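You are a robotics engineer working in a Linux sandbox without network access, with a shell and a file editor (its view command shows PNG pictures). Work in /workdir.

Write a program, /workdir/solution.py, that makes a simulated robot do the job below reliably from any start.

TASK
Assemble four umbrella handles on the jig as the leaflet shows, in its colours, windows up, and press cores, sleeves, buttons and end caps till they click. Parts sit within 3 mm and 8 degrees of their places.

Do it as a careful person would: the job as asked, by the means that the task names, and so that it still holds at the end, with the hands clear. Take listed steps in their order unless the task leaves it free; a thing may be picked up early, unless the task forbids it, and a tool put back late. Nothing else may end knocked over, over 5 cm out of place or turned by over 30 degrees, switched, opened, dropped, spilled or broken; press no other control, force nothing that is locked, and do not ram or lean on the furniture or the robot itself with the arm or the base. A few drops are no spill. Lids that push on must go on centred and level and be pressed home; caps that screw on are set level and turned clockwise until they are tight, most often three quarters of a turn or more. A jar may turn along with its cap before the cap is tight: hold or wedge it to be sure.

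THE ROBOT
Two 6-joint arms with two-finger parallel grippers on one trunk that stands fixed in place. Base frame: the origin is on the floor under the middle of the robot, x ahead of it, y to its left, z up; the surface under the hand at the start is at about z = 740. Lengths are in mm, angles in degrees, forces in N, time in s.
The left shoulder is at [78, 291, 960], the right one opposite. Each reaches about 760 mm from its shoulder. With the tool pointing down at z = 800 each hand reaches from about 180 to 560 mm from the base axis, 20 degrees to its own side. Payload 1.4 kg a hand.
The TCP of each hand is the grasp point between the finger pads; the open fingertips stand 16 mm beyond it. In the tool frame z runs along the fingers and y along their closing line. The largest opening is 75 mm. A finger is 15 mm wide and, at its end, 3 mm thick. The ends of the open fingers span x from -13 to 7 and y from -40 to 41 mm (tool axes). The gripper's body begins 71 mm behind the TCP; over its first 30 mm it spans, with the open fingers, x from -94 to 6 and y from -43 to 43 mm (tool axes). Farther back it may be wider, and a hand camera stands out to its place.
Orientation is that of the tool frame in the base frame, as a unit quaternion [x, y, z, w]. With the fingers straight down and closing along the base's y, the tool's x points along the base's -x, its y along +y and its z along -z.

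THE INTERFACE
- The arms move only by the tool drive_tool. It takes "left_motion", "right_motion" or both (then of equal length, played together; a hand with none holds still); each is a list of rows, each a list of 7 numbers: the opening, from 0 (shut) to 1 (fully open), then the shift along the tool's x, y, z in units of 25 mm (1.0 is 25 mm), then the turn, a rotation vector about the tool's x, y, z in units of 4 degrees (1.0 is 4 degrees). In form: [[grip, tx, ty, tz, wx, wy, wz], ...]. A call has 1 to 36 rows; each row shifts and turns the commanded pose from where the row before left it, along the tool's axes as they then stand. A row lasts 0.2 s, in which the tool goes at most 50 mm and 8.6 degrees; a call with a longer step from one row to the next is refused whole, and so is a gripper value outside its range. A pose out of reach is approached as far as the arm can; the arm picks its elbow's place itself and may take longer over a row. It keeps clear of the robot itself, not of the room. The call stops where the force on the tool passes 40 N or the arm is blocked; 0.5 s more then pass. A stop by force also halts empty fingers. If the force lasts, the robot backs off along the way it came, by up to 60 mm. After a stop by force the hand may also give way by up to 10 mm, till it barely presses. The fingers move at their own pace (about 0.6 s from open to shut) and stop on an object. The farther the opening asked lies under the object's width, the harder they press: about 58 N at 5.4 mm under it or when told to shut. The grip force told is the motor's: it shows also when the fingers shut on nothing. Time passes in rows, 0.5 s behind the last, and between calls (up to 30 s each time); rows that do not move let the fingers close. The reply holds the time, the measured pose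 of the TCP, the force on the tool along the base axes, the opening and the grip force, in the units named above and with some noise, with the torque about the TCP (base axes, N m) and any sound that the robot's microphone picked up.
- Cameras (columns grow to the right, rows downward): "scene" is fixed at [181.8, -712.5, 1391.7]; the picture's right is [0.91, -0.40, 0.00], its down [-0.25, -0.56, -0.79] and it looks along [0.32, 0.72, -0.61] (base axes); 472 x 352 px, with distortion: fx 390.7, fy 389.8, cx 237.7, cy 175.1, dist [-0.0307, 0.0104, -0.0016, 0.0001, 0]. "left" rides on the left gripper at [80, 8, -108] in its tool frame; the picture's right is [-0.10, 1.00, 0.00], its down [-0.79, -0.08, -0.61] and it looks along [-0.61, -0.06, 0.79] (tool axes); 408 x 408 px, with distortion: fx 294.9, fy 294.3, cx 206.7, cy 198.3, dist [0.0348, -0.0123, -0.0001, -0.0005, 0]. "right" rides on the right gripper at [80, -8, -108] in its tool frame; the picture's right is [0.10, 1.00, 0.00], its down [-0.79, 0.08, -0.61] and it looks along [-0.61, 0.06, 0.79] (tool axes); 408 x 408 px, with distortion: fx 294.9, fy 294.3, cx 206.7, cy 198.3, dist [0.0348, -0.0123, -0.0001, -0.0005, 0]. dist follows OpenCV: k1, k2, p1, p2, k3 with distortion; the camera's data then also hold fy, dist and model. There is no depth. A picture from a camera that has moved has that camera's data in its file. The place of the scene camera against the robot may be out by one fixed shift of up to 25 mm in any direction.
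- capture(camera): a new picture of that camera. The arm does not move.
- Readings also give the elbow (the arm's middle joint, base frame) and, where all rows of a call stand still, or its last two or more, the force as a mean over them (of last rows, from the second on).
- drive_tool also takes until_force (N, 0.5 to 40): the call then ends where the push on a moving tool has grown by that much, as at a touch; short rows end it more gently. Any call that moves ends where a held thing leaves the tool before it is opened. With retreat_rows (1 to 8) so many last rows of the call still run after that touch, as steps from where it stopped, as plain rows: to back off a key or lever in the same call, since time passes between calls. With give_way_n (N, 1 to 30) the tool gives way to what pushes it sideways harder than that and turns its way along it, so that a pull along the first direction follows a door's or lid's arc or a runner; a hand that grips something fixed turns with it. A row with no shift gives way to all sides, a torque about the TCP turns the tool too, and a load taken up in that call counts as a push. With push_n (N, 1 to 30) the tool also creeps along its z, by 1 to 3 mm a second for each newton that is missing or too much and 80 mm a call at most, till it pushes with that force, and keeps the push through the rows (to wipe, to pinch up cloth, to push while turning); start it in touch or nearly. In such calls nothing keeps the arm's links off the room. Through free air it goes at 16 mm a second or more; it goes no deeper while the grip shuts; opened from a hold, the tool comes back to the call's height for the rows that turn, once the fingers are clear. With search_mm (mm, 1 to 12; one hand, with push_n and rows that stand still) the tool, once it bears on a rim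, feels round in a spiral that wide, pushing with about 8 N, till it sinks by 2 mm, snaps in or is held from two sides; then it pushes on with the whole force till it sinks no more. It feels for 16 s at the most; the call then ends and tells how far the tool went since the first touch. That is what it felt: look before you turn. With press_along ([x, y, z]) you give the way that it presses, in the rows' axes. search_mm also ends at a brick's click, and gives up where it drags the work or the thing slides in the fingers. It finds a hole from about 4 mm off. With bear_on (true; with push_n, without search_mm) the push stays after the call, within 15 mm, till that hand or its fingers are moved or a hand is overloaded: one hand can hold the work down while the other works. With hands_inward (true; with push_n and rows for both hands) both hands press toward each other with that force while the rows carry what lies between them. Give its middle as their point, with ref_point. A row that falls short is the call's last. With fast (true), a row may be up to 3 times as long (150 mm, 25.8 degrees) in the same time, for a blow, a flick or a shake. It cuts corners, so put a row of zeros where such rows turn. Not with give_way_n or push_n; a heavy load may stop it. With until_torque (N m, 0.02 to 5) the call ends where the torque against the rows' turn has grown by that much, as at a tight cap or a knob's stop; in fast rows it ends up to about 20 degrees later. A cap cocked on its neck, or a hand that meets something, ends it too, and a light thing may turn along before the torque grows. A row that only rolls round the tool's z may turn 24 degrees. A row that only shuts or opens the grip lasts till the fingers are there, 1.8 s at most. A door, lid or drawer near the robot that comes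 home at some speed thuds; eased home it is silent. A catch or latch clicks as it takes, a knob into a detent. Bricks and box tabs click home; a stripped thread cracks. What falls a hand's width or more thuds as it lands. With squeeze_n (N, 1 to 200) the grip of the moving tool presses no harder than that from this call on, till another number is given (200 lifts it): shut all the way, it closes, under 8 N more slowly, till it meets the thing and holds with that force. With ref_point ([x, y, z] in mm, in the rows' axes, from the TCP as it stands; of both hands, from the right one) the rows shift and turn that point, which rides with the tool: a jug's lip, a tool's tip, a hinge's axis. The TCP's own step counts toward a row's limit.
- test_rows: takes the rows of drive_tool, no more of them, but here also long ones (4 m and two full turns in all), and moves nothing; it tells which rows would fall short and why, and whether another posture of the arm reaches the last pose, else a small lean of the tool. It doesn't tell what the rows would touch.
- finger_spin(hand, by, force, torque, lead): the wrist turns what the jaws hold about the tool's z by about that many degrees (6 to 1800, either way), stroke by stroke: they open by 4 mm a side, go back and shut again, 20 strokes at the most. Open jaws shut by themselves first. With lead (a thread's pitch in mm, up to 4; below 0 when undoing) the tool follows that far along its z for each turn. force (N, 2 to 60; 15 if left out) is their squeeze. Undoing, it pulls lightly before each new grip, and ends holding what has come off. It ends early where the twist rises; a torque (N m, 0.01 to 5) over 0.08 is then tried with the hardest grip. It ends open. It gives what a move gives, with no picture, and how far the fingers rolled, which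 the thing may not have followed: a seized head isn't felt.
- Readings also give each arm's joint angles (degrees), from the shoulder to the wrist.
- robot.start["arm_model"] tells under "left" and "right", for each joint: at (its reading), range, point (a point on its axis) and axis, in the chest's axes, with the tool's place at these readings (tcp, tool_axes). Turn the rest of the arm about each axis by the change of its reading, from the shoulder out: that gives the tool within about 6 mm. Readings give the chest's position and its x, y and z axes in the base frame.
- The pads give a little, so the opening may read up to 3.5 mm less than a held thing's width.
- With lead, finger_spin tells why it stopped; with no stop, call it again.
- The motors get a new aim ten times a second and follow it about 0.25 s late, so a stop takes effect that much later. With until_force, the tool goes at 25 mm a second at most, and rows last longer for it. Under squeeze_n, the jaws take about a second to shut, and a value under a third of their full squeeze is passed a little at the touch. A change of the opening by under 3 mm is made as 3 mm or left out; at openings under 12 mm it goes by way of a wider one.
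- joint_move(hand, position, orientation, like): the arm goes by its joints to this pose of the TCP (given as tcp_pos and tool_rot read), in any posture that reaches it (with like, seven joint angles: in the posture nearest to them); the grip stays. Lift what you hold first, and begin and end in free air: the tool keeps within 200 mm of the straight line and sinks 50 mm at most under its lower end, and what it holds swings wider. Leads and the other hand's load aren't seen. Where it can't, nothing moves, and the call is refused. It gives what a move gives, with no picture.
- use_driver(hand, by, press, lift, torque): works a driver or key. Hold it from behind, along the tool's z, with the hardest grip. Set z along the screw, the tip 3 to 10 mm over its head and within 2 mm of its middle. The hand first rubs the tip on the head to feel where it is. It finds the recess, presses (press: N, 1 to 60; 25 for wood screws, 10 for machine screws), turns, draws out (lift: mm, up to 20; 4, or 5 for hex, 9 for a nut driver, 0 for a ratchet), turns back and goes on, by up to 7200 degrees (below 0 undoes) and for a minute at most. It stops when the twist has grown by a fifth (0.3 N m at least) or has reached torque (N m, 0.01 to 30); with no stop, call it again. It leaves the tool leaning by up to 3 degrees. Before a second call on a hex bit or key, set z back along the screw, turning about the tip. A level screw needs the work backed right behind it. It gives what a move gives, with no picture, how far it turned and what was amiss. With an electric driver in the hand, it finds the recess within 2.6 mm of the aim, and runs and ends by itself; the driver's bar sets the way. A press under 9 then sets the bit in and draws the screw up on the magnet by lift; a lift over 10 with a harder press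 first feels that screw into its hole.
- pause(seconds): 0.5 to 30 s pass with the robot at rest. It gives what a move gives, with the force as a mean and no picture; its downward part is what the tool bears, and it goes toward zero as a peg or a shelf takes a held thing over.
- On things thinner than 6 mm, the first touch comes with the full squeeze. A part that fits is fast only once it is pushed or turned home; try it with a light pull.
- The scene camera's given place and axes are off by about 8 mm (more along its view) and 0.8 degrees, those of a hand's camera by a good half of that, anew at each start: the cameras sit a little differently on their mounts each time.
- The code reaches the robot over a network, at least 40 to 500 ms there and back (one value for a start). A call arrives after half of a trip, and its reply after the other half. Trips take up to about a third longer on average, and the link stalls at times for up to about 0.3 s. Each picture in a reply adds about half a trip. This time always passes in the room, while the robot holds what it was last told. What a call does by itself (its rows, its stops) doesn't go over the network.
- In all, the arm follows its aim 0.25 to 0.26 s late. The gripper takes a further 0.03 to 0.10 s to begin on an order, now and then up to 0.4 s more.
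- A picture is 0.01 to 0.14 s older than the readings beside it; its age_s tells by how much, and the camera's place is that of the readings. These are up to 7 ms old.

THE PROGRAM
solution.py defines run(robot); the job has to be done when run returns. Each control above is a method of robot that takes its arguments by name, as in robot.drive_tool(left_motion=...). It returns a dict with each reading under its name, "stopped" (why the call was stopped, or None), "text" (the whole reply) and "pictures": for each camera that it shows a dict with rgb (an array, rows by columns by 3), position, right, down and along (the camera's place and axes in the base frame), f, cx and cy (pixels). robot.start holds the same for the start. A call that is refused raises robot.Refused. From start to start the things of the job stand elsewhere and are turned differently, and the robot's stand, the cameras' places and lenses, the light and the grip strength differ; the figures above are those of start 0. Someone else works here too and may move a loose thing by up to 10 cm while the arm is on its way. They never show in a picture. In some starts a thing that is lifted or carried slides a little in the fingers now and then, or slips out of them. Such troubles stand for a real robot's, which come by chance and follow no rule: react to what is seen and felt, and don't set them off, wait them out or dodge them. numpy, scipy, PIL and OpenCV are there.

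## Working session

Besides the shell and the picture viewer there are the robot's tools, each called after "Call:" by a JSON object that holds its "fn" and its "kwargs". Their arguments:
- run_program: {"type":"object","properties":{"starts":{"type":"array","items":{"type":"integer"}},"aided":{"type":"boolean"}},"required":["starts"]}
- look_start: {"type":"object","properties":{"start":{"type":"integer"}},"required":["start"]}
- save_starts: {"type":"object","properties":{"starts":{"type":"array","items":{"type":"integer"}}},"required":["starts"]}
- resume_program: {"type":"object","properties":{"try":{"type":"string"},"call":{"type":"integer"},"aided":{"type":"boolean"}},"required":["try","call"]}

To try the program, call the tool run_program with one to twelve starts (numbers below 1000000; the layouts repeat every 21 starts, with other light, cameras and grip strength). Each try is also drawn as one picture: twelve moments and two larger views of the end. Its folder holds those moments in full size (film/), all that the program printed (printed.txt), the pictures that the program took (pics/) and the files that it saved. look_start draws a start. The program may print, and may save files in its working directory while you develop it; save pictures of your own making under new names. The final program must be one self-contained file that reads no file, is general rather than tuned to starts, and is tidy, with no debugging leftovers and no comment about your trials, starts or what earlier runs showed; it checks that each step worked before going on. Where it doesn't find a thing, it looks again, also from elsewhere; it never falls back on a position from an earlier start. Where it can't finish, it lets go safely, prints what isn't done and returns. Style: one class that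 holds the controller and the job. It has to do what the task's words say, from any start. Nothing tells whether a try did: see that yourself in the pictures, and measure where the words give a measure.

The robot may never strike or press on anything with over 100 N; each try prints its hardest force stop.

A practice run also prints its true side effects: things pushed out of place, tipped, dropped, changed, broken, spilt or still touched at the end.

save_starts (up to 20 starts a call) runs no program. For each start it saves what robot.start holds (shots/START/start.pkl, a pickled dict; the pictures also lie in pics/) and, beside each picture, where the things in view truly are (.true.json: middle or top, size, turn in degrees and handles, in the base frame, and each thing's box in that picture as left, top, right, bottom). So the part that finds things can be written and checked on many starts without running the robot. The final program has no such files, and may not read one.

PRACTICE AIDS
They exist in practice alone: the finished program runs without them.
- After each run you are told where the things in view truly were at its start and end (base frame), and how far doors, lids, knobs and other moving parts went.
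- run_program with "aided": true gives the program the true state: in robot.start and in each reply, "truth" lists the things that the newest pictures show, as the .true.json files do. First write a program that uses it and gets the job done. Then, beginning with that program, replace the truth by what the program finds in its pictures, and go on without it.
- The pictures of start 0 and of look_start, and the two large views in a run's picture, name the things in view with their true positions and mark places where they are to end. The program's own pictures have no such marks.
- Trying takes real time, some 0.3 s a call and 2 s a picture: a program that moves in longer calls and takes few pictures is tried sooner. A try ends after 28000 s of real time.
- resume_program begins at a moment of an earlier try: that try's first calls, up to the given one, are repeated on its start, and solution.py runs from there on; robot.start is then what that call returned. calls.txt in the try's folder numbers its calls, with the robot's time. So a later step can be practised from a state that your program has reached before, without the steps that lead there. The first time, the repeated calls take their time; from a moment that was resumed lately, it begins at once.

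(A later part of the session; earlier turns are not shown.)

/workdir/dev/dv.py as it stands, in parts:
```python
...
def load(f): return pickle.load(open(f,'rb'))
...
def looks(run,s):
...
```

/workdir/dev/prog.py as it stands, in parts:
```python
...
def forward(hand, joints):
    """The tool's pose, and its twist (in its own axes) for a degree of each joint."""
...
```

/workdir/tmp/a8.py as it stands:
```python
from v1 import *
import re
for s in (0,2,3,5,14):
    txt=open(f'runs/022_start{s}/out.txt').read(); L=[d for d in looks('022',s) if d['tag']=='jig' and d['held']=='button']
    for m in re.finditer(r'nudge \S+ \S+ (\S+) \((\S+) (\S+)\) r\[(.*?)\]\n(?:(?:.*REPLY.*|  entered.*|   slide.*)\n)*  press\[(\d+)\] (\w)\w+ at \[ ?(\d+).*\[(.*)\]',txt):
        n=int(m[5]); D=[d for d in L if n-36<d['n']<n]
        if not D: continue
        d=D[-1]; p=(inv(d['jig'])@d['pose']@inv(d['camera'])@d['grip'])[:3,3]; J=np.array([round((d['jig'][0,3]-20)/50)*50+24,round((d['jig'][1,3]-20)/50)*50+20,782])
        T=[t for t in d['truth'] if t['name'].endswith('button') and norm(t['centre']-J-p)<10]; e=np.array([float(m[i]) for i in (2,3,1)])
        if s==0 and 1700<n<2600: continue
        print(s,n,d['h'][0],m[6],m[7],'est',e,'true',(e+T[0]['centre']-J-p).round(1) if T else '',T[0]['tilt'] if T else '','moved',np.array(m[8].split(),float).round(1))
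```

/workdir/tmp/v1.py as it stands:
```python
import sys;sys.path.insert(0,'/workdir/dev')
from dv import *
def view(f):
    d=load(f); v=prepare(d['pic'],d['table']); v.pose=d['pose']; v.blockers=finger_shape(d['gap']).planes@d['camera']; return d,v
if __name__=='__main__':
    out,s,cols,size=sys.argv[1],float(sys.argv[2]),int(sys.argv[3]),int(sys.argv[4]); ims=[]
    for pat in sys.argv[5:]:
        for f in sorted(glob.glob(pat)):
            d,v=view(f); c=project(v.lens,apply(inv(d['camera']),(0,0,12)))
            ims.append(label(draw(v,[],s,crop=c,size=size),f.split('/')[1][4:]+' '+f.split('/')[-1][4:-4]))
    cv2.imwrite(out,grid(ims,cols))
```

View /workdir/tmp/o.png

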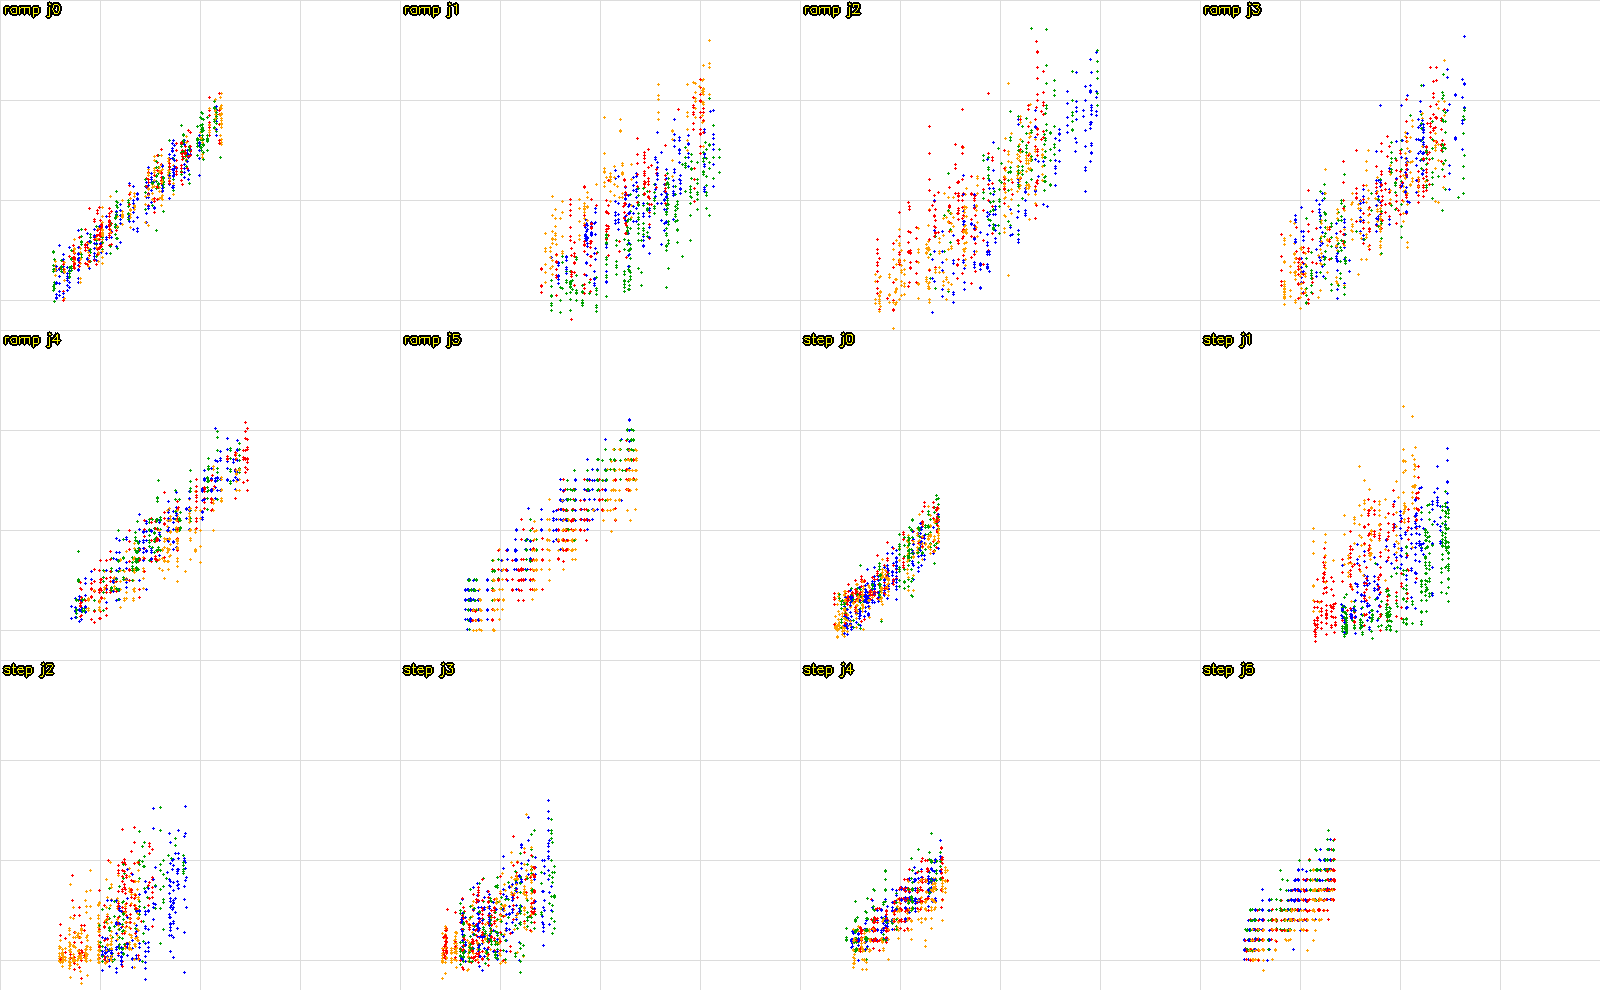

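```bash
cd /workdir; cat > tmp/f6.py <<'E'
from v1 import *
S=[0,2,5,7,9,12,14]
D={s:load(f'runs/023_start{s}/fric.pkl') for s in S}
for h in HANDS:
  for P in range(4):
    R=[d for s in S for d in D[s] if d['tag']=='ramp' and d['h']==h and d['P']==P]
    lag=np.array([d['C'][-1]-d['q'] for d in R]); w=np.sign([d['C'][-1]-d['C'][1] for d in R]); mv=np.abs([d['q']-d['q0'] for d in R])>.1
    a,b=[np.array([lag[(w[:,j]==sg)&mv[:,j],j].mean() for j in range(6)]) for sg in(1,-1)]
    q=np.mean([d['q'] for d in R],0); T,J=forward(h,q); lev=np.degrees(T[:3,:3]@J[:3])[2]
    print(h[0],P,'q',q.round(),'lever',lev[1:4].round(),'mid',(a+b)/2,'half',(a-b)/2)
# step minus ramp, and regression of step size
for j in range(6):
    rows=[]
    for s in S:
      for h in HANDS:
        for P in range(4):
          for sg in(1,-1):
            r=[(d['C'][-1]-d['q'])[j] for d in D[s] if d['tag']=='ramp' and d['h']==h and d['P']==P and np.sign(d['C'][-1]-d['C'][1])[j]==sg and abs(d['q']-d['q0'])[j]>.1]
            if r:
              for d in D[s]:
                if d['tag']=='step' and d['h']==h and d['P']==P and np.sign(d['C'][0]-d['C'][1])[j]==sg: rows.append((sg*((d['C'][-1]-d['q0'])[j]-np.mean(r)),sg*(d['q']-d['q0'])[j]))
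    x,y=np.array(rows).T; e=np.arange(-.6,1.1,.2)
    print(j,'excess',(e[:-1]+.1).round(1),'\n   moved',np.array([y[(x>=a)&(x<a+.2)].mean() if ((x>=a)&(x<a+.2)).sum()>8 else np.nan for a in e[:-1]]),'sd',np.array([y[(x>=a)&(x<a+.2)].std() if ((x>=a)&(x<a+.2)).sum()>8 else np.nan for a in e[:-1]]))
E
python tmp/f6.py
```

```text
l 0 q [ 14.  23. 109.  19.  91. -18.] lever [-406. -302.  -79.] mid [-0.03  0.02 -0.36  0.06  0.03  0.06] half [0.36 1.28 0.91 0.83 0.65 0.54]
l 1 q [ 9. 48. 65. 56. 89. 28.] lever [-452. -257.   -7.] mid [ 0.   -0.06 -0.4   0.12  0.    0.13] half [0.37 1.54 0.74 0.64 0.65 0.54]
l 2 q [ -3.  19. 112.  48.  90. -45.] lever [-284. -197.   27.] mid [-0.02 -0.15 -0.06 -0.05 -0.02  0.08] half [0.39 1.16 0.84 0.54 0.63 0.55]
l 3 q [ 12.  32.  92.  19.  90. -14.] lever [-485. -344. -108.] mid [-0.07 -0.23 -0.05 -0.08  0.04  0.07] half [0.39 1.46 0.95 0.8  0.66 0.56]
r 0 q [ 14.  23. 107.  19.  90. -18.] lever [-415. -312.  -87.] mid [ 0.06 -0.33 -0.06 -0.02  0.11  0.09] half [0.37 1.28 0.97 0.9  0.7  0.56]
r 1 q [10. 49. 64. 57. 89. 27.] lever [-455. -257.   -7.] mid [-0.02 -0.37  0.08 -0.13  0.02  0.12] half [0.36 1.51 0.71 0.7  0.68 0.58]
r 2 q [ -5.  21. 112.  48.  90. -44.] lever [-281. -188.   34.] mid [-0.06 -0.45  0.03  0.08  0.07  0.12] half [0.38 1.12 0.84 0.64 0.67 0.57]
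r 3 q [ 11.  33.  92.  20.  91. -14.] lever [-481. -336. -102.] mid [ 0.06 -0.46  0.03 -0.01  0.23  0.12] half [0.38 1.41 0.91 0.89 0.7  0.58]
0 excess [-0.5 -0.3 -0.1  0.1  0.3  0.5  0.7  0.9] 
   moved [ nan  nan 0.12 0.22 0.34 0.52 0.75 0.96] sd [ nan  nan 0.13 0.12 0.09 0.11 0.15 0.14]
1 excess [-0.5 -0.3 -0.1  0.1  0.3  0.5  0.7  0.9] 
   moved [0.03 0.09 0.13 0.26 0.44 0.63 0.89 1.09] sd [0.04 0.09 0.11 0.17 0.22 0.26 0.23 0.21]
2 excess [-0.5 -0.3 -0.1  0.1  0.3  0.5  0.7  0.9] 
   moved [0.01 0.06 0.1  0.22 0.36 0.51 0.7  0.87] sd [0.07 0.15 0.13 0.22 0.25 0.28 0.3  0.28]
3 excess [-0.5 -0.3 -0.1  0.1  0.3  0.5  0.7  0.9] 
   moved [0.09 0.12 0.2  0.32 0.47 0.63 0.77 0.91] sd [0.1  0.12 0.16 0.2  0.19 0.23 0.25 0.19]
4 excess [-0.5 -0.3 -0.1  0.1  0.3  0.5  0.7  0.9] 
   moved [ nan 0.12 0.2  0.31 0.48 0.66 0.8  1.  ] sd [ nan 0.1  0.09 0.1  0.12 0.13 0.14 0.16]
5 excess [-0.5 -0.3 -0.1  0.1  0.3  0.5  0.7  0.9] 
   moved [ nan 0.08 0.17 0.29 0.46 0.62 0.79 0.94] sd [ nan 0.07 0.1  0.12 0.13 0.13 0.13 0.14]
```

```bash
cd /workdir; for s in 0 2 3 5 13 14; do echo "start $s"; grep -h "^Trying again" runs/022_start$s/out.txt | cut -c1-90 | sort | uniq -c | sort -rn; done; grep -B9 "missed the button" runs/022_start0/out.txt | grep -v REPLY | cut -c1-200 | tail -42
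```

```text
start 0
     13 Trying again: the button does not go home
      3 Trying again: the fingers missed the button
      3 Trying again: the button does not go in
      1 Trying again: the fingers do not get round the button
      1 Trying again: the arm met something on its way
start 2
      2 Trying again: the button does not go in
      1 Trying again: the button does not go home
start 3
     39 Trying again: it found no way there; nothing moved
      3 Trying again: the arm met something on its way
      1 Trying again: the catch is not where it was seen
start 5
      6 Trying again: the button does not go in
      4 Trying again: the button does not go home
      3 Trying again: the fingers missed the button
      3 Trying again: the fingers do not get round the button
      2 Trying again: the arm met something on its way
      2 Trying again: a pose is out of reach
      1 Trying again: the core is not where it was seen
start 13
     38 Trying again: it found no way there; nothing moved
      5 Trying again: the arm met something on its way
      1 Trying again: the fingers missed the catch
start 14
     13 Trying again: the cap does not go in
      4 Trying again: the fingers do not get round the sleeve
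      4 Trying again: the fingers do not get round the cap
      2 Trying again: the sleeve does not go in
      2 Trying again: the fingers do not get round the catch
      2 Trying again: the button does not go in
      1 Trying again: the sleeve does not go home
Trying again: the arm met something on its way
   in move < pick < fit_part < persist call 2603
== button 1  call 2606 t 3404 cpu 186 MB 287
  inspect[2612] white button (355 -5 750) yaw 0 tilt 0 s0.80 -> (370 -22 744) yaw 166 tilt 2 s0.75 | no truth near
  pick[2612] left cost 1.1 w 11.2 open 25.2 [ -4.2   0.   16.6   0.  -30.    0. ] tool [ -3. -32. -14.]
   locate[2614] button Q 0.67 [-1.74  4.77  0.68 -1.15  3.86  2.77]  | no truth near
   locate[2616] button Q 0.76 [-2.58  0.94  2.41  0.41  1.53 -1.43]  | no truth near
   locate[2618] button Q 0.53 [-0.8   0.2   0.1  -0.19  1.36  0.29]  | no truth near
   settle 0.94 in 6
Trying again: the fingers missed the button
   in pick < fit_part < persist call 2626
== button 1  call 2628 t 3434 cpu 187 MB 287
  inspect[2632] white button (367 -15 747) yaw -12 tilt 5 s0.75 -> (372 -19 744) yaw 168 tilt 1 s0.80 | no truth near
  pick[2632] left cost 2.6 w 11.2 open 25.2 [-0.2  0.  16.2  0.  -5.   0. ] tool [  0.  -5. -12.]
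   locate[2634] button Q 0.82 [-1.84  2.97  4.8  -0.06  2.09 -1.89]  | no truth near
   locate[2636] button Q 0.81 [-0.7  -0.18  0.71 -1.45  0.9  -0.29]  | no truth near
   locate[2638] button Q 0.74 [-0.52  0.27  0.78 -0.18  0.42  0.13]  | no truth near
   settle 1.66 in 6
Trying again: the fingers missed the button
--
Trying again: the fingers do not get round the button
   in pick < fit_part < persist call 3019
== button 1  call 3021 t 3967 cpu 203 MB 287
  inspect[3025] white button (298 273 747) yaw 84 tilt 96 s0.87 -> (296 270 747) yaw 75 tilt 1 s0.85 | no truth near
  pick[3025] left cost 0.0 w 11.2 open 25.2 [ -0.8   0.   16.5   0.  -10.    0. ] tool [ 5. -8. 75.]
   locate[3027] button Q 0.84 [-0.58 -0.09  3.17 -0.98  2.21  0.89]  | no truth near
   locate[3029] button Q 0.88 [-0.6   0.1   1.14  0.09  1.52  0.  ]  | no truth near
   locate[3031] button Q 0.79 [ 0.12  0.23 -0.78 -0.2  -0.2  -0.4 ]  | no truth near
   settle 0.70 in 1
Trying again: the fingers missed the button
```

```bash
cd /workdir; python tmp/a8.py | cut -c1-130
```

```text
0 1331 l F 32 est [-0.1 -1.3 -0.8] true [-1.3 -0.7  0.3] 177 moved [-1.  -0.7 -0.4]
0 1362 l F 32 est [ 0.9  0.1 -0.6] true [0.2 0.4 0.2] 178 moved [-0.2  0.6 -1.1]
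0 1392 l F 32 est [-0.3 -0.9 -0.8] true [-1.9 -0.9  0.2] 180 moved [-0.6 -0.5 -1. ]
0 1457 l F 32 est [-0.7 -0.4 -0.5] true [-1.5  0.1  0.2] 176 moved [ 0.8  1.5 -1.3]
0 1489 l F 32 est [ 0.6 -0.5  0.1] true [-0.9 -0.4  1.9] 179 moved [ 0.3  2.5 -1.5]
0 1519 l F 32 est [ 1.4  0.6 -0.1] true [-0.3  0.9  1.9] 179 moved [-0.3  0.2 -1.4]
0 1588 l F 32 est [0.9 0.1 0.6] true [-1.7  0.9  3.3] 170 moved [ 0.3  0.4 -1.5]
0 1645 l F 32 est [1.2 0.1 0.9] true [-2.2  0.7  3.7] 171 moved [ 0.9  1.4 -0.5]
0 1678 l F 32 est [ 1.  -0.4  0.7] true [-1.8  0.2  3.1] 171 moved [2.1 1.2 0.2]
0 2813 l F 32 est [ 1.7 -0.6 -0.9] true   moved [-0.5 -1.4 -1.1]
0 2846 l F 32 est [ 2.7 -0.2 -0.9] true   moved [-1.  -1.4 -1. ]
0 2878 l F 32 est [ 1.5  0.  -0.9] true   moved [-0.4 -2.4 -1.2]
0 3095 l F 32 est [ 0.4 -0.9 -0.3] true   moved [ 0.7 -1.1 -2.5]
0 3128 l F 32 est [ 1.9 -0.5 -1.6] true   moved [-0.2 -0.9 -1. ]
0 3161 l F 32 est [ 2.  -0.4 -1.7] true   moved [-0.2 -1.  -1. ]
0 3227 l F 32 est [ 0.  -0.5 -1.3] true   moved [ 0.5 -1.6 -1.3]
0 3260 l F 32 est [ 0.6  0.2 -1.5] true   moved [-0.3 -2.4 -1. ]
0 3293 l F 32 est [ 2.4 -0.2 -1.5] true   moved [-0.9 -1.6 -1.1]
0 3473 l F 32 est [-0.  -0.8  0.7] true   moved [ 1.  -1.4 -1.1]
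0 3502 l F 35 est [ 1.8 -1.   0.7] true   moved [-1.  -0.8 -0.8]
0 3535 l F 32 est [ 1.7 -0.1  0.9] true   moved [-0.8 -2.  -0.7]
0 3599 l F 32 est [ 0.4 -0.6  0.3] true   moved [ 1.7 -1.5  1.2]
0 3636 l F 32 est [1.6 1.4 0.1] true   moved [-0.4 -1.4 -0.2]
0 3664 l T 34 est [-0.6 -1.2 -0.7] true   moved [ 0.2 -0.  -1. ]
2 858 l F 34 est [-0.6  0.5  0.8] true [-1.   0.2  1.1] 1 moved [-0.8 -1.5 -0.2]
2 887 l F 35 est [-0.5 -1.   0.7] true [-0.7 -1.5  0.6] 1 moved [-0.5 -0.6  0.1]
2 919 l F 34 est [-0.3 -0.5  0.8] true [-0.1 -0.3  1. ] 0 moved [-0.3  1.2 -0.3]
2 977 l T 26 est [ 1.4 -0.   0.3] true [1.1 0.6 0.9] 2 moved [-1.4 -0.2 -1. ]
2 1039 l T 16 est [-1.  -0.5  0.2] true [-1.7 -0.3  0.4] 3 moved [-1.  -0.1 -1.4]
2 1092 l T 30 est [-2.3 -0.4 -0.1] true [-3.2 -0.   0.7] 1 moved [-0.6 -0.3 -0.1]
2 1154 r F 32 est [1.7 1.1 0.7] true [-0.7  1.4  2. ] 1 moved [-0.1  2.  -1.2]
2 1407 l T 24 est [ 1.6 -1.6  0.2] true [-0.1 -0.9  1.6] 4 moved [ 2.1  1.8 -0.4]
3 841 l T 18 est [ 1.1  0.3 -0.1] true [-0.4 -0.   1.6] 1 moved [-0.2 -0.7 -2.7]
3 889 l T 22 est [0.8 1.  0.8] true [-1.3  1.   2.6] 3 moved [-0.1 -1.  -3. ]
5 821 l T 20 est [ 0.  -1.1 -0.2] true [-1.1 -1.3  1.3] 4 moved [-0.5 -0.4 -2.2]
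5 1005 l F 32 est [-1.   0.3  0.9] true [-1.1  0.3  0.3] 176 moved [ 1.8  0.6 -2. ]
5 1154 l F 32 est [-1.  -0.9 -0.5] true [-2.1 -0.7  0.9] 178 moved [ 0.3 -0.2 -1.3]
5 1187 l F 32 est [ 0.3 -0.1 -0.5] true [-0.7  0.1  0.9] 180 moved [-0.4 -1.  -0.9]
5 1220 l F 32 est [-0.  -0.5 -0.9] true [-0.6 -0.6  0.6] 179 moved [-0.5 -1.1 -0.9]
5 1305 l F 32 est [ 1.  -1.6 -0.8] true [-0.9 -1.7  1. ] 177 moved [-0.1 -0.5 -1.6]
5 1337 l F 32 est [ 1.3 -1.6 -1. ] true [-1.  -1.3  0.4] 179 moved [ 0.5 -1.4 -1.8]
5 1369 l F 32 est [ 2.7 -3.  -1.2] true [-1.8 -3.   0.9] 179 moved [ 0.8 -0.2 -1.6]
5 1460 r F 32 est [ 0.  -0.6  0.4] true   moved [ 0.2 -0.9 -0.9]
5 1488 r F 34 est [ 0.7 -1.4  0.5] true   moved [ 0.2 -0.7 -0.7]
5 1657 r F 32 est [ 0.2 -1.3  0.8] true   moved [-0.2 -0.  -0.5]
5 1696 r F 32 est [ 0.2 -0.9  0.7] true   moved [ 0.2 -0.4 -0.1]
5 1729 r F 32 est [ 0.1 -1.6  0.9] true   moved [ 0.3  0.  -0.4]
5 1976 r T 22 est [1.  0.3 0.1] true   moved [-1.1 -1.1 -1.9]
5 2262 r F 32 est [-0.5  1.6  0.5] true   moved [-0.2  0.6 -0.6]
5 2295 r F 32 est [ 1.5 -0.4  0.6] true   moved [-0.3  0.6 -0.5]
5 2334 r F 32 est [-0.4  0.3  0.8] true   moved [-0.6  1.4 -0.8]
5 2513 r T 22 est [2.  1.6 0.8] true   moved [3.5 5.2 0.3]
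14 1737 r T 16 est [4.2 2.  0.1] true [-1.3  2.1  2.7] 2 moved [-0.6 -0.8 -2.7]
14 1797 r F 32 est [ 1.2  3.2 -0. ] true [-2.3  3.1  3. ] 2 moved [ 1.  -0.3 -1.2]
14 2070 l T 24 est [-0.5 -0.3 -0.4] true [-2.6 -1.3  0.9] 3 moved [-0.3 -0.2 -2.4]
14 2119 r T 20 est [ 0.7  1.9 -0.3] true [-1.8  1.5  1.7] 4 moved [ 0.7 -0.5 -2.6]
```

```bash
cd /workdir; cat > tmp/a14.py <<'E'
from v1 import *
for s in (0,2,3,5,14):
    last={}
    for d in looks('022',s):
        for t in d['truth']: last[t['name']]=t
    print(s)
    for k,t in sorted(last.items()):
        if t['centre'][2]>776 and not 'jig' in k: print('   ',k,t['centre'],t['size'],t.get('yaw'),t.get('tilt'))
E
python tmp/a14.py | head -60
```

```text
0
    black grip sleeve [468.0, 190.0, 782.0] [40.0, 39.0, 84.0] 117.0 90
    blue grip sleeve [468.0, 110.0, 782.0] [40.0, 39.0, 84.0] 98.0 90
    pink grip sleeve [468.0, 30.0, 782.0] [40.0, 39.0, 84.0] -116.0 90
    red button [493.0, 190.0, 810.0] [17.0, 12.0, 8.0] 180.0 179
    sprung core [483.0, 190.0, 782.0] [34.0, 34.0, 54.0] -90.0 90
2
    beige catch [494.0, 79.0, 786.0] [17.0, 23.0, 26.0] 180.0 1
    black button [494.0, 79.0, 803.0] [17.0, 12.0, 8.0] 0.0 1
    black grip sleeve [468.0, 240.0, 782.0] [40.0, 39.0, 84.0] 131.0 90
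    blue grip sleeve [468.0, 160.0, 782.0] [40.0, 39.0, 84.0] 124.0 90
    end cap [419.0, 1.0, 783.0] [40.0, 40.0, 13.0] -145.0 91
    pink grip sleeve [468.0, 80.0, 782.0] [40.0, 39.0, 84.0] 170.0 90
    red button [494.0, 239.0, 803.0] [17.0, 12.0, 8.0] 0.0 0
    sprung core [483.0, 160.0, 782.0] [34.0, 34.0, 54.0] 95.0 90
    teal grip sleeve [468.0, 0.0, 782.0] [40.0, 39.0, 84.0] 103.0 90
    white button [495.0, 161.0, 803.0] [17.0, 12.0, 8.0] 179.0 0
    yellow button [495.0, 1.0, 803.0] [17.0, 12.0, 8.0] -180.0 1
3
    beige catch [444.0, -101.0, 786.0] [17.0, 23.0, 26.0] 180.0 1
    black grip sleeve [418.0, 140.0, 782.0] [40.0, 39.0, 84.0] -93.0 90
    blue grip sleeve [418.0, 60.0, 782.0] [40.0, 39.0, 84.0] 97.0 90
    pink grip sleeve [418.0, -20.0, 782.0] [40.0, 39.0, 84.0] 93.0 90
    red button [444.0, 139.0, 803.0] [17.0, 12.0, 8.0] -1.0 1
    sprung core [433.0, -20.0, 782.0] [34.0, 34.0, 54.0] 91.0 90
    teal grip sleeve [418.0, -100.0, 782.0] [40.0, 39.0, 84.0] -92.0 90
    white button [444.0, 61.0, 803.0] [17.0, 12.0, 8.0] -179.0 1
5
    beige catch [493.0, -99.0, 786.0] [17.0, 23.0, 26.0] -180.0 2
    black grip sleeve [468.0, 140.0, 782.0] [40.0, 39.0, 84.0] -96.0 90
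    blue grip sleeve [468.0, 60.0, 782.0] [40.0, 39.0, 84.0] -96.0 90
    pink grip sleeve [468.0, -20.0, 782.0] [40.0, 39.0, 84.0] -100.0 90
    red button [494.0, 139.0, 803.0] [17.0, 12.0, 8.0] 0.0 1
    sprung core [483.0, 60.0, 782.0] [34.0, 34.0, 54.0] 91.0 90
    teal grip sleeve [468.0, -100.0, 782.0] [40.0, 39.0, 84.0] 92.0 90
    white button [489.0, 60.0, 810.0] [17.0, 12.0, 8.0] 1.0 179
14
    beige catch [493.0, 191.0, 786.0] [17.0, 23.0, 26.0] -180.0 0
    black button [494.0, 29.0, 803.0] [17.0, 12.0, 8.0] -178.0 5
    blue grip sleeve [468.0, 110.0, 782.0] [40.0, 39.0, 84.0] 150.0 90
    pink grip sleeve [468.0, 30.0, 782.0] [40.0, 39.0, 84.0] -115.0 90
    sprung core [483.0, 110.0, 782.0] [34.0, 34.0, 54.0] -90.0 90
    teal grip sleeve [468.0, -50.0, 782.0] [40.0, 39.0, 84.0] -93.0 90
    white button [495.0, 109.0, 803.0] [17.0, 12.0, 8.0] 0.0 3
    yellow button [493.0, -51.0, 803.0] [17.0, 12.0, 8.0] 180.0 3
```

```bash
cd /workdir; grep -n "catch 3" runs/022_start0/out.txt | head -3; grep -v REPLY runs/022_start0/out.txt | awk '/== catch 3/{f=1} f' | head -24 | cut -c1-170; grep "catch" runs/022_start0/out.txt | head -12 | cut -c1-150; echo; grep -h "NONE" runs/022_start{3,5,13,14,2}/out.txt | cut -c1-170
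```

```text
353:== catch 3  call 650 t 993 cpu 59 MB 287
355:== catch 3  call 655 t 1005 cpu 60 MB 287
372:== catch 3  call 706 t 1071 cpu 68 MB 287
== catch 3  call 650 t 993 cpu 59 MB 287
  inspect[655] beige catch (273 64 747) yaw 10 tilt 76 s0.30 -> NONE | no truth near
== catch 3  call 655 t 1005 cpu 60 MB 287
STOCK call 706 fixtures [[310.0, 432.0, 745.0], [344.0, -243.0, 745.0], 'tray (472 -261 751) yaw 0 tilt 1', [583.0, 296.0, 745.0], [733.0, 132.0, 880.0]]
      black sleeve (332 395 767) yaw -13 tilt 5 s0.87
      blue sleeve (356 515 770) yaw -12 tilt 2 s1.12
      pink sleeve (342 454 772) yaw -12 tilt 1 s1.07
      teal sleeve (319 331 770) yaw -12 tilt 1 s1.04
      white cap (581 328 770) yaw 5 tilt 2 s0.94
      white cap (587 265 770) yaw 5 tilt 2 s0.94
      white cap (593 204 768) yaw 5 tilt 3 s0.85
      white cap (574 390 768) yaw 6 tilt 1 s0.83
      red button (412 -325 744) yaw -57 tilt 2 s1.03
      white button (354 -1 743) yaw -15 tilt 1 s0.70
      black button (409 -169 745) yaw 125 tilt 1 s0.96
      yellow button (268 59 744) yaw 66 tilt 2 s0.79
== catch 3  call 706 t 1071 cpu 68 MB 287
STOCK call 753 fixtures [[345.0, -241.0, 745.0], 'tray (472 -262 750) yaw 0 tilt 0', [583.0, 294.0, 745.0], [733.0, 133.0, 880.0]]
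      black sleeve (334 392 768) yaw -12 tilt 2 s0.92
      blue sleeve (358 515 770) yaw -12 tilt 1 s1.01
      pink sleeve (345 454 771) yaw -13 tilt 1 s0.97
      teal sleeve (318 333 770) yaw -12 tilt 1 s1.03
      white cap (575 388 769) yaw 7 tilt 0 s0.85
      white cap (586 265 770) yaw 6 tilt 2 s0.84
      beige catch (617 19 751) yaw -128 tilt 1 s0.95
      beige catch (360 -43 752) yaw 44 tilt 1 s0.94
      beige catch (634 -335 751) yaw -25 tilt 0 s0.91
      beige catch (497 10 761) yaw -32 tilt 1 s0.84
  inspect[80] beige catch (617 19 751) yaw -128 tilt 1 s0.95 -> (624 25 750) yaw -131 tilt 0 s0.68 | true beige catch (616 19 753) yaw 52.0 tilt 0
  stage? beige catch (624 25 750) yaw -131 tilt 0 s0.68 direct None
   locate[82] catch Q 0.62 [ 0.28 -3.46 -0.61 -0.91  1.18  2.88]  | true beige catch (616 19 753) yaw 52.0 tilt 0
   locate[84] catch Q 0.67 [ 0.72 -0.02  0.93 -1.17  0.26 -0.32]  | true beige catch (616 19 753) yaw 52.0 tilt 0
   locate[86] catch Q 0.68 [-1.56 -0.64 -0.7  -0.23 -0.49 -0.34]  | true beige catch (616 19 753) yaw 52.0 tilt 0
  STAGED beige catch (494 522 752) yaw -105 tilt 0 s0.68 call 101
  inspect[105] beige catch (497 10 761) yaw -32 tilt 1 s0.84 -> NONE | true beige catch (497 8 761) yaw 150.0 tilt 0
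      beige catch (494 517 752) yaw -105 tilt 2 s0.92

  inspect[207] black core (306 -167 764) yaw -7 tilt 2 s0.72 -> NONE | true sprung core (303 -168 767) yaw 175.0 tilt 90
  inspect[80] black core (336 -196 767) yaw -4 tilt 0 s0.86 -> NONE | true sprung core (359 -197 767) yaw 180.0 tilt 90
  inspect[79] black core (306 -355 764) yaw -10 tilt 2 s0.55 -> NONE | true sprung core (299 -362 767) yaw 178.0 tilt 90
  inspect[83] black core (311 -230 766) yaw -82 tilt 4 s0.53 -> NONE | true sprung core (304 -238 767) yaw 178.0 tilt 90
  inspect[573] beige catch (421 540 759) yaw -14 tilt 2 s0.62 -> NONE | true beige catch (433 610 751) yaw -15.0 tilt 90
  inspect[159] black core (355 -283 767) yaw -5 tilt 1 s0.91 -> NONE | true sprung core (357 -274 767) yaw -4.0 tilt 90
  inspect[827] black sleeve (253 5 763) yaw -101 tilt 4 s0.81 -> NONE | true black grip sleeve (251 21 761) yaw 168.0 tilt 90
  inspect[879] black sleeve (487 -65 762) yaw 89 tilt 1 s0.56 -> NONE | no truth near
  inspect[981] black sleeve (499 -57 756) yaw -27 tilt 2 s0.57 -> NONE | no truth near
  inspect[3527] white cap (307 -17 761) yaw 104 tilt 1 s0.80 -> NONE | no truth near
  inspect[3674] white cap (297 147 760) yaw 105 tilt 2 s0.80 -> NONE | no truth near
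  inspect[155] black core (355 -102 763) yaw -1 tilt 3 s0.78 -> NONE | true sprung core (359 -97 767) yaw -180.0 tilt 90
```

```bash
cd /workdir; cat src/b_vision.py
```

```text
# ---------------------------------------------------------------------------------- shapes
# A shape holds sample points of its edges (place, direction, radius, weight; a radius makes the
# point an outline of a round face) and the convex solids that it hides things with.


def line(start, end, step=2.5, weight=1., radius=0.):
    start, end = np.array(start, float), np.array(end, float)
    length = norm(end - start)
    count = max(1, int(length / step + .5))
    trim = min(.7, length / 4)
    along = trim + (np.arange(count)[:, None] + .5) / count * (length - 2 * trim)
    rest = np.tile(np.r_[(end - start) / length, radius, weight], (count, 1))
    return np.c_[start + along * (end - start) / length, rest]


def path(corners, **options):
    return np.vstack([line(a, b, **options) for a, b in zip(corners, corners[1:])])


def rectangle(x0, x1, y0, y1, z, **options):
    return path([(x0, y0, z), (x1, y0, z), (x1, y1, z), (x0, y1, z), (x0, y0, z)], **options)


def arc(x, radius, y=0., z=0., start=0., end=360., count=36, weight=1.):
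    """Points of a circle round a line along x; angles count from z toward y."""
    angle = np.radians(start + (np.arange(count) + .5) / count * (end - start))
    sin, cos, one = np.sin(angle), np.cos(angle), np.ones(count)
    return np.c_[x * one, y + radius * sin, z + radius * cos, 0 * one, cos, -sin, 0 * one, weight * one]


def flanks(start, end, radius, **options):
    return np.vstack([line(start, end, radius=side * radius, **options) for side in (-1, 1)])


def block(x0, x1, y0, y1, z0, z1):
    return np.array(list(product((x0, x1), (y0, y1), (z0, z1))), float)


def block_edges(x0, x1, y0, y1, z0, z1, **options):
    posts = [line((x, y, z0), (x, y, z1), **options) for x in (x0, x1) for y in (y0, y1)]
    return np.vstack(posts + [rectangle(x0, x1, y0, y1, z, **options) for z in (z0, z1)])


def drum(x0, x1, radius, y=0.):
    return np.vstack([arc(x, radius, y, count=16)[:, :3] for x in (x0, x1)])


def shape(edges, solids):
    planes = np.tile([0., 0, 0, -99], (len(solids), 20, 1))
    for row, solid in zip(planes, solids):
        faces = np.unique(np.round(ConvexHull(solid).equations, 3) + 0., axis=0)
        row[:len(faces)] = faces
    return Record(edges=np.vstack(edges), planes=planes, solids=solids)


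def plain(solids):
    return shape([np.zeros((0, 8))], solids)


def combine(placed):
    """One shape from (pose, shape) pairs."""
    edges = [np.c_[apply(pose, s.edges[:, :3]), s.edges[:, 3:6] @ pose[:3, :3].T, s.edges[:, 6:]]
             for pose, s in placed]
    solids = [apply(pose, solid) for pose, s in placed for solid in s.solids]
    return Record(edges=np.vstack(edges), planes=np.vstack([s.planes @ inv(pose) for pose, s in placed]), solids=solids,
                  bounds=np.array([(solid.min(0), solid.max(0)) for solid in solids]))


def distance(points, scene):
    """How far points are from the table and from a scene's solids."""
    flat = points.reshape(-1, 3).astype(np.float32)
    gaps = flat[:, 2] - TABLE
    close = (scene.bounds[:, 0] < flat.max(0) + 15).all(1) & (scene.bounds[:, 1] > flat.min(0) - 15).all(1)
    for planes, (low, high) in zip(scene.planes[close].astype(np.float32), scene.bounds[close]):
        near = ((flat > low - 15) & (flat < high + 15)).all(1)
        gaps[near] = np.minimum(gaps[near], (flat[near] @ planes[:, :3].T + planes[:, 3]).max(1))
    return gaps.reshape(points.shape[:-1])


# ---------------------------------------------------------------------------------- pictures


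def project(lens, points):
    depth = np.maximum(points[..., 2], 1.)
    x, y = points[..., 0] / depth, points[..., 1] / depth
    k1, k2, p1, p2 = lens['dist'][:4]
    r2 = np.minimum(x * x + y * y, 2.)
    gain = 1 + r2 * (k1 + r2 * k2)
    return np.stack([lens['cx'] + lens['f'] * (x * gain + 2 * p1 * x * y + p2 * (r2 + 2 * x * x)),
                     lens['cy'] + lens['fy'] * (y * gain + 2 * p2 * x * y + p1 * (r2 + 2 * y * y))], -1)


def rays(lens, pixels):
    matrix = np.array([[lens['f'], 0, lens['cx']], [0, lens['fy'], lens['cy']], [0, 0, 1]])
    flat = cv2.undistortPoints(np.array(pixels, float).reshape(-1, 1, 2), matrix, np.array(lens['dist'], float))
    return np.c_[flat[:, 0], np.ones(len(flat))]


def sample(image, pixels, method=cv2.INTER_LINEAR):
    return cv2.remap(image, pixels.astype(np.float32), None, method, borderMode=cv2.BORDER_REPLICATE)


def prepare(picture, table):
    """A picture in which the table is mid grey; `table` is its tone as the camera gives it.

    A tone holds the logarithms of green, of red over green and of green over blue.
    """
    rgb = picture['rgb'].astype(np.float32)
    rgb *= 170 / max(np.percentile(rgb[::4, ::4, 1], 85), 30)
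    logs = np.log(cv2.GaussianBlur(rgb, (0, 0), .7) + 10)
    tone = cv2.transform(logs, np.float32([[0, 1, 0], [1, -1, 0], [0, 1, -1]])) - np.float32(table)
    rgb *= np.exp(np.float32([-1.07 * table[1], 0, 1.07 * table[2]]))
    return Record(lens=picture, rgb=np.uint16(rgb + .5), tone=tone, blockers=np.zeros((0, 20, 4)))


def sharpen(view, light=1., colour=1.):
    """The view ready for edge work, with these weights on brightness and on colour."""
    mix = np.float32([[.3, .5, .2], [1.1, -1.1, 0], [.5, .5, -1]]) * np.float32([[light], [colour], [colour]])
    image = cv2.GaussianBlur(cv2.transform(np.float32(view.rgb), mix), (0, 0), .6)
    dx, dy = (cv2.Sobel(image, -1, *order, scale=.125) for order in ((1, 0), (0, 1)))
    xx, xy, yy = (cv2.transform(a, np.ones((1, 3), np.float32)) for a in (dx * dx, dx * dy, dy * dy))
    size = np.sqrt(xx + yy)
    gain = 1 / ((size + 1e-3) * (size + 4))
    fine = cv2.resize(image, None, fx=2, fy=2, interpolation=cv2.INTER_CUBIC)
    return Record(**{**vars(view), 'fine': fine, 'slant': cv2.merge([(xx - yy) * gain, 2 * xy * gain])})


def hidden(points, planes, margin):
    """Which points the solids hide from the camera; both are in the camera's frame."""
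    slope = (points @ planes[..., :3].reshape(-1, 3).T).reshape(len(points), *planes.shape[:2]).astype(np.float32)
    cross = (margin - planes[..., 3]).astype(np.float32) / np.where(np.abs(slope) < 1e-6, np.float32(1e-6), slope)
    enter = np.where(slope < -1e-6, cross, 0).max(2)
    leave = np.where(slope >= -1e-6, cross, 1).min(2)
    return (np.maximum(enter, 0) < np.minimum(leave, 1)).any(1)


def visible(view, pose, model, blockers=None):
    """The model's edge points that the camera can see, with their numbers."""
    edges = model.edges.copy()
    sight = edges[:, :3] - inv(pose)[:3, 3]
    sight -= edges[:, 3:6] * (sight * edges[:, 3:6]).sum(1, keepdims=True)
    lean = np.clip(edges[:, 6:7] / norm(sight, axis=1, keepdims=True), -1, 1)
    edges[:, :3] += edges[:, 6:7] * (np.sqrt(1 - lean ** 2) * unit(np.cross(edges[:, 3:6], sight)) - lean * unit(sight))
    points = apply(pose, edges[:, :3])
    pixels = project(view.lens, points)
    seen = (points[:, 2] > 20) & (pixels > 3).all(1) & (pixels < np.array(view.rgb.shape[1::-1]) - 4).all(1)
    for planes, margin in ((view.blockers, 1.2), (blockers, .6), (model.planes @ inv(pose), -.25)):
        if planes is not None and len(planes) and seen.any():
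            seen[seen] = ~hidden(points[seen], planes, margin)
    return edges[seen], np.flatnonzero(seen)


def outline(view, pose, edges):
    """The pixels of edge points, their normals, and how far a twist of the pose moves them."""
    points = apply(pose, edges[:, :3])
    pixels = project(view.lens, points)
    tangent = unit(project(view.lens, points + .2 * edges[:, 3:6] @ pose[:3, :3].T) - pixels)
    normal = np.c_[-tangent[:, 1], tangent[:, 0]]
    depth = points[:, 2:]
    pull = np.c_[normal, -(normal * points[:, :2]).sum(1, keepdims=True) / depth] @ pose[:3, :3]
    pull *= view.lens['f'] / depth
    return pixels, normal, np.c_[pull, np.radians(np.cross(edges[:, :3], pull))]


def match(view, pixels, normal, width):
    """The offset of the likeliest picture edge along each normal, and how distinct it is."""
    steps = np.arange(-2.5 * width - 1.5, 2.5 * width + 1.6, .5)
    places = 2 * (pixels[:, None] + steps[:, None] * normal[:, None]) + .5
    tangent = normal[:, None, ::-1] * [1, -1]
    profile = sum(sample(view.fine, places + side * tangent) for side in (-2.4, 0, 2.4)) / 3
    strength = norm(profile[:, 2:] - profile[:, :-2], axis=2)
    before, middle, after = strength[:, :-2], strength[:, 1:-1], strength[:, 2:]
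    score = (middle >= before) * (middle > after) * (middle > 1.8) * np.sqrt(middle)
    score = score * np.exp(-.5 * (steps[2:-2] / width) ** 2)
    best = np.arange(len(pixels)), score.argmax(1)
    a, b, c = before[best], middle[best], after[best]
    offset = steps[2:-2][best[1]] + .25 * (a - c) / np.minimum(a - 2 * b + c, -1e-6)
    found = score[best] > 0
    return np.where(found, offset, 0), found * b * b / (b * b + 20)


def best_slide(view, pixels, normal, weight, reach):
    """The shift in the picture, up to `reach` pixels, that lays the points best on its edges."""
    steps = np.linspace(-reach, reach, 2 * int(reach / 1.3) + 3)
    slides = np.stack(np.meshgrid(steps, steps), -1).reshape(-1, 2)
    keep = slice(None, None, 1 + len(pixels) // 150)
    slant = sample(view.slant, pixels[keep, None] + slides)
    nx, ny = normal[keep, :1], normal[keep, 1:]
    score = weight[keep] @ np.maximum(slant[..., 0] * (nx * nx - ny * ny) + slant[..., 1] * 2 * nx * ny, 0)
    return slides[np.argmax(score * np.exp(-.15 * (slides ** 2).sum(1) / reach ** 2))]


def fit(view, model, guess, covariance, blockers=None, reach=0., widths=(3, 2, 1.4, 1, 1), start=None):
    """Fits a model's edges to a picture.  Poses are in the camera's frame.

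    Gives the pose, the information that the picture adds on it, the share of the edges that
    agree with the picture, and their number.
    """
    prior, pose = inv(covariance), guess if start is None else start
    for index, width in enumerate(widths):
        if index in (0, 2, len(widths) - 1):
            edges = visible(view, pose, model, blockers)[0]
        if len(edges) < 8:
            return Record(pose=guess, information=np.zeros((6, 6)), quality=0., support=0.)
        pixels, normal, jacobian = outline(view, pose, edges)
        slide = best_slide(view, pixels, normal, edges[:, 7], reach) if reach and not index else np.zeros(2)
        offset, distinct = match(view, pixels + slide, normal, width)
        error, residual, pull = offset + normal @ slide, offset, untwist(inv(pose) @ guess)
        for _ in range(3):
            weight = edges[:, 7] * distinct / (1 + (2 * residual / width) ** 2) / (.7 * width) ** 2
            information = jacobian.T @ (jacobian * weight[:, None])
            step = np.linalg.solve(information + prior, jacobian.T @ (weight * error) + prior @ pull)
            residual = error - jacobian @ step
        pose = pose @ twist(step)
    slant = sample(view.slant, (pixels + (error - residual)[:, None] * normal)[None])[0]
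    aligned = (slant[:, 0] * (normal[:, 0] ** 2 - normal[:, 1] ** 2) + 2 * slant[:, 1] * normal.prod(1)) / (norm(slant, axis=1) + .1)
    support = float(edges[:, 7] @ (distinct * np.clip(aligned / .7, 0, 1) * np.exp(-.5 * (residual / .7) ** 2)))
    return Record(pose=pose, information=information, quality=support / edges[:, 7].sum(), support=support)


def pin(view, guess, covariance, points, pixels):
    """The likeliest pose near the guess that puts these points of a model on these pixels."""
    pose, prior = guess, inv(covariance)
    for _ in range(3):
        now = project(view.lens, apply(pose, points))
        jacobian = np.stack([(project(view.lens, apply(pose @ twist(step), points)) - now).ravel() / .01
                             for step in .01 * np.eye(6)], 1)
        pull = jacobian.T @ (pixels - now).ravel() + prior @ untwist(inv(pose) @ guess)
        pose = pose @ twist(np.linalg.solve(jacobian.T @ jacobian + prior, pull))
    return pose


def cover(view, solids, grow=0):
    """The mask of the pixels that convex solids cover; their corners are in the camera's frame."""
    mask = np.zeros(view.rgb.shape[:2], np.uint8)
    for solid in solids:
        if solid[:, 2].min() > 5:
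            cv2.fillConvexPoly(mask, cv2.convexHull(np.round(8 * project(view.lens, solid)).astype(np.int32)), 1, shift=3)
    return cv2.dilate(mask, np.ones((2 * grow + 1,) * 2, np.uint8)) > 0


def on_level(view, pixels, height):
    """Where the rays of these pixels meet a level plane; rays that don't are carried far off."""
    directions = rays(view.lens, pixels) @ view.pose[:3, :3].T
    return view.pose[:3, 3] + directions * (height - view.pose[2, 3]) / np.minimum(directions[:, 2:], -.02)


def in_sight(view, places):
    """The pixels of places, and which of them are in the picture and clear of the hand."""
    points = apply(inv(view.pose), places)
    pixels = project(view.lens, points)
    inside = (norm(points[..., :2], axis=-1) < 1.1 * points[..., 2]) & ((pixels > 1) & (pixels < len(view.rgb) - 2)).all(-1)
    columns, rows = np.moveaxis(np.clip(pixels + .5, 0, len(view.rgb) - 1).astype(int), -1, 0)
    return pixels, inside & view.free[rows, columns]


def painted(tone, colour):
    """Which pixels show a colour; their tone is taken against the table's."""
    light, red, yellow = np.moveaxis(tone, -1, 0)
    return {'red': lambda: (red > .55) & (yellow < .3) & (light < -.45),
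            'yellow': lambda: (yellow > .55) & (red < .3) & (light > -.9),
            'blue': lambda: (yellow < -.42) & (red < -.12),
            'pink': lambda: (red > .16) & (red < .6) & (yellow < -.13) & (light > -.9),
            'teal': lambda: (red < -.36) & (yellow > -.42),
            'black': lambda: (light < -.62) & (np.abs(red + .05) < .13) & (yellow < -.02) & (yellow > -.38),
            'white': lambda: (light > -.9) & (np.abs(red + .05) < .09) & (yellow < -.06) & (yellow > -.38),
            'beige': lambda: (yellow > .09) & (yellow < .55) & (red > .02) & (red < .03 + .55 * yellow) & (light > -.9),
            'wood': lambda: (red > .085) & (red < .35) & (yellow > .02) & (yellow < .5),
            'table': lambda: (light > -.6) & (np.abs(red) < .06) & (yellow > -.06) & (yellow < .1)}[colour]()


def patches(view, colour):
    """The mask of a colour off the hand.  The pale colours have to stand out from what is round them."""
    tone = view.tone
    if colour in ('white', 'beige'):
        coarse = cv2.medianBlur(np.clip(128 + tone[::4, ::4] * (90, 300, 300), 0, 255).astype(np.uint8), 17)
        ground = (cv2.resize(coarse, view.free.shape) - 128.) / (90, 300, 300)
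        if colour == 'beige':
            return painted(tone - np.clip(ground[..., 2:], 0, .075) * (0, .5, 1), colour) & view.free
        mask = painted(tone, colour) & ((ground[..., 2] - tone[..., 2] > .07) | (np.abs(ground[..., 0] - tone[..., 0]) > .1))
        return (cv2.morphologyEx(mask.astype(np.uint8), cv2.MORPH_CLOSE, np.ones((3, 3))) > 0) & view.free
    return painted(tone, colour) & view.free


def coloured(view, pose, solids, colour):
    """The share of what can be seen of solids that shows a colour; their pose is in the camera's frame."""
    mask = cover(view, [apply(pose, solid) for solid in solids]) & view.free
    return (painted(view.tone[mask], colour).sum() + .5) / (mask.sum() + 1)


def blobs(view, mask, height, smallest, largest):
    """The patches of a mask whose area across the view, in mm2, is within bounds if they lie at this height."""
    labels, stats, centres = cv2.connectedComponentsWithStats(mask.astype(np.uint8), connectivity=4)[1:]
    places = on_level(view, centres, height)
    offsets = apply(inv(view.pose), places)
    areas = stats[:, 4] * offsets[:, 2] ** 3 / norm(offsets, axis=1) / view.lens['f'] ** 2
    found = []
    for index in np.flatnonzero((areas > smallest) & (areas < largest) & (stats[:, 4] > 15) & (norm(offsets, axis=1) < 520)):
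        size = int(2.2 * stats[index, 2:4].max()) + 10
        corner = (centres[index] - size / 2).astype(int)
        window = np.stack(np.meshgrid(*(corner[:, None] + np.arange(size))), -1).astype(np.float32)
        own, free, rgb = (cv2.remap(image.astype(np.float32), window, None, cv2.INTER_NEAREST)
                          for image in (labels == index, view.free, view.rgb))
        wider = cv2.dilate(own, np.ones((3, 3)))
        inner, outer = (norm(rgb - cv2.blur(rgb * part[..., None], (7, 7)) / (cv2.blur(part, (7, 7))[..., None] + 1e-6), axis=2)
                        for part in (own, 1 - wider))
        found.append(Record(view=view, pixel=centres[index], place=places[index], range=offsets[index, 2] + 150 * (wider > free).any(),
                            corner=corner, own=(own + wider * (inner < outer)) > 0, free=free > 0))
    return found


def overlap(blob, pose, solids, rounds=0):
    """How well solids cover a patch after so many shifts toward it, and their pose then (in the camera's frame)."""
    lens, ends = blob.view.lens, np.cumsum([len(solid) for solid in solids])[:-1]
    corners, slide = project(lens, apply(pose, np.vstack(solids))) - blob.corner, np.zeros(2)
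    for left in range(rounds, -1, -1):
        mask = np.zeros(blob.own.shape, np.uint8)
        for solid in np.split(np.round(8 * (corners + slide)).astype(np.int32), ends):
            cv2.fillConvexPoly(mask, cv2.convexHull(solid), 1, shift=3)
        mask &= blob.free
        moments = cv2.moments(mask, True)
        if left and moments['m00']:
            slide += blob.pixel - blob.corner - np.array([moments['m10'], moments['m01']]) / moments['m00']
    return (mask & blob.own).sum() / (mask | blob.own).sum(), shift(*slide * pose[2, 3] / lens['f']) @ pose


def upright_doubt(pose, shifts, turns):
    """The covariance of a pose's twist, from standard deviations along the base's axes."""
    back = adjoint(frame(pose[:3, :3].T))
    return back @ spread(shifts, turns) @ back.T


def identify(kind, sightings, floor, rests):
    """The pose of a part that best explains its patches in some views, and how well it does."""
    def usual(pose):
        return .03 * pose[2, 2] + .05 * kind.round * (pose[0, 0] > 0)

    guesses, views = [], [sharpen(blob.view, *kind.contrast) for blob in sightings]
    for rest, yaw in product(rests, range(-180, 180, 15)):
        place = on_level(views[0], sightings[0].pixel, floor + apply(rest, kind.middle)[2])[0]
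        pose = shift(*place[:2], floor) @ turn('z', yaw) @ rest
        laid = [overlap(blob, inv(blob.view.pose) @ pose, kind.patch, 2) for blob in sightings]
        score = np.mean([share for share, _ in laid]) + usual(pose)
        guesses.append((score, pose, [start for _, start in laid]))
    results = []
    for _, pose, starts in sorted(guesses, key=lambda guess: -guess[0])[:6]:
        doubt, scores = upright_doubt(pose, (6, 6, 2), (2, 2, 10)), []
        for blob, view, start in zip(sightings[::-1], views[::-1], starts[::-1]):
            guess = frame(view.pose[:3, :3].T @ pose[:3, :3], start[:3, 3])
            result = fit(view, kind.shape, guess, doubt, widths=(2.5, 2, 1.4, 1, 1))
            scores.append(.7 * overlap(blob, result.pose, kind.patch)[0] + .4 * result.quality)
            pose = view.pose @ result.pose
        results.append((np.mean(scores) + usual(pose), pose))
    return max(results, key=lambda result: result[0])
```

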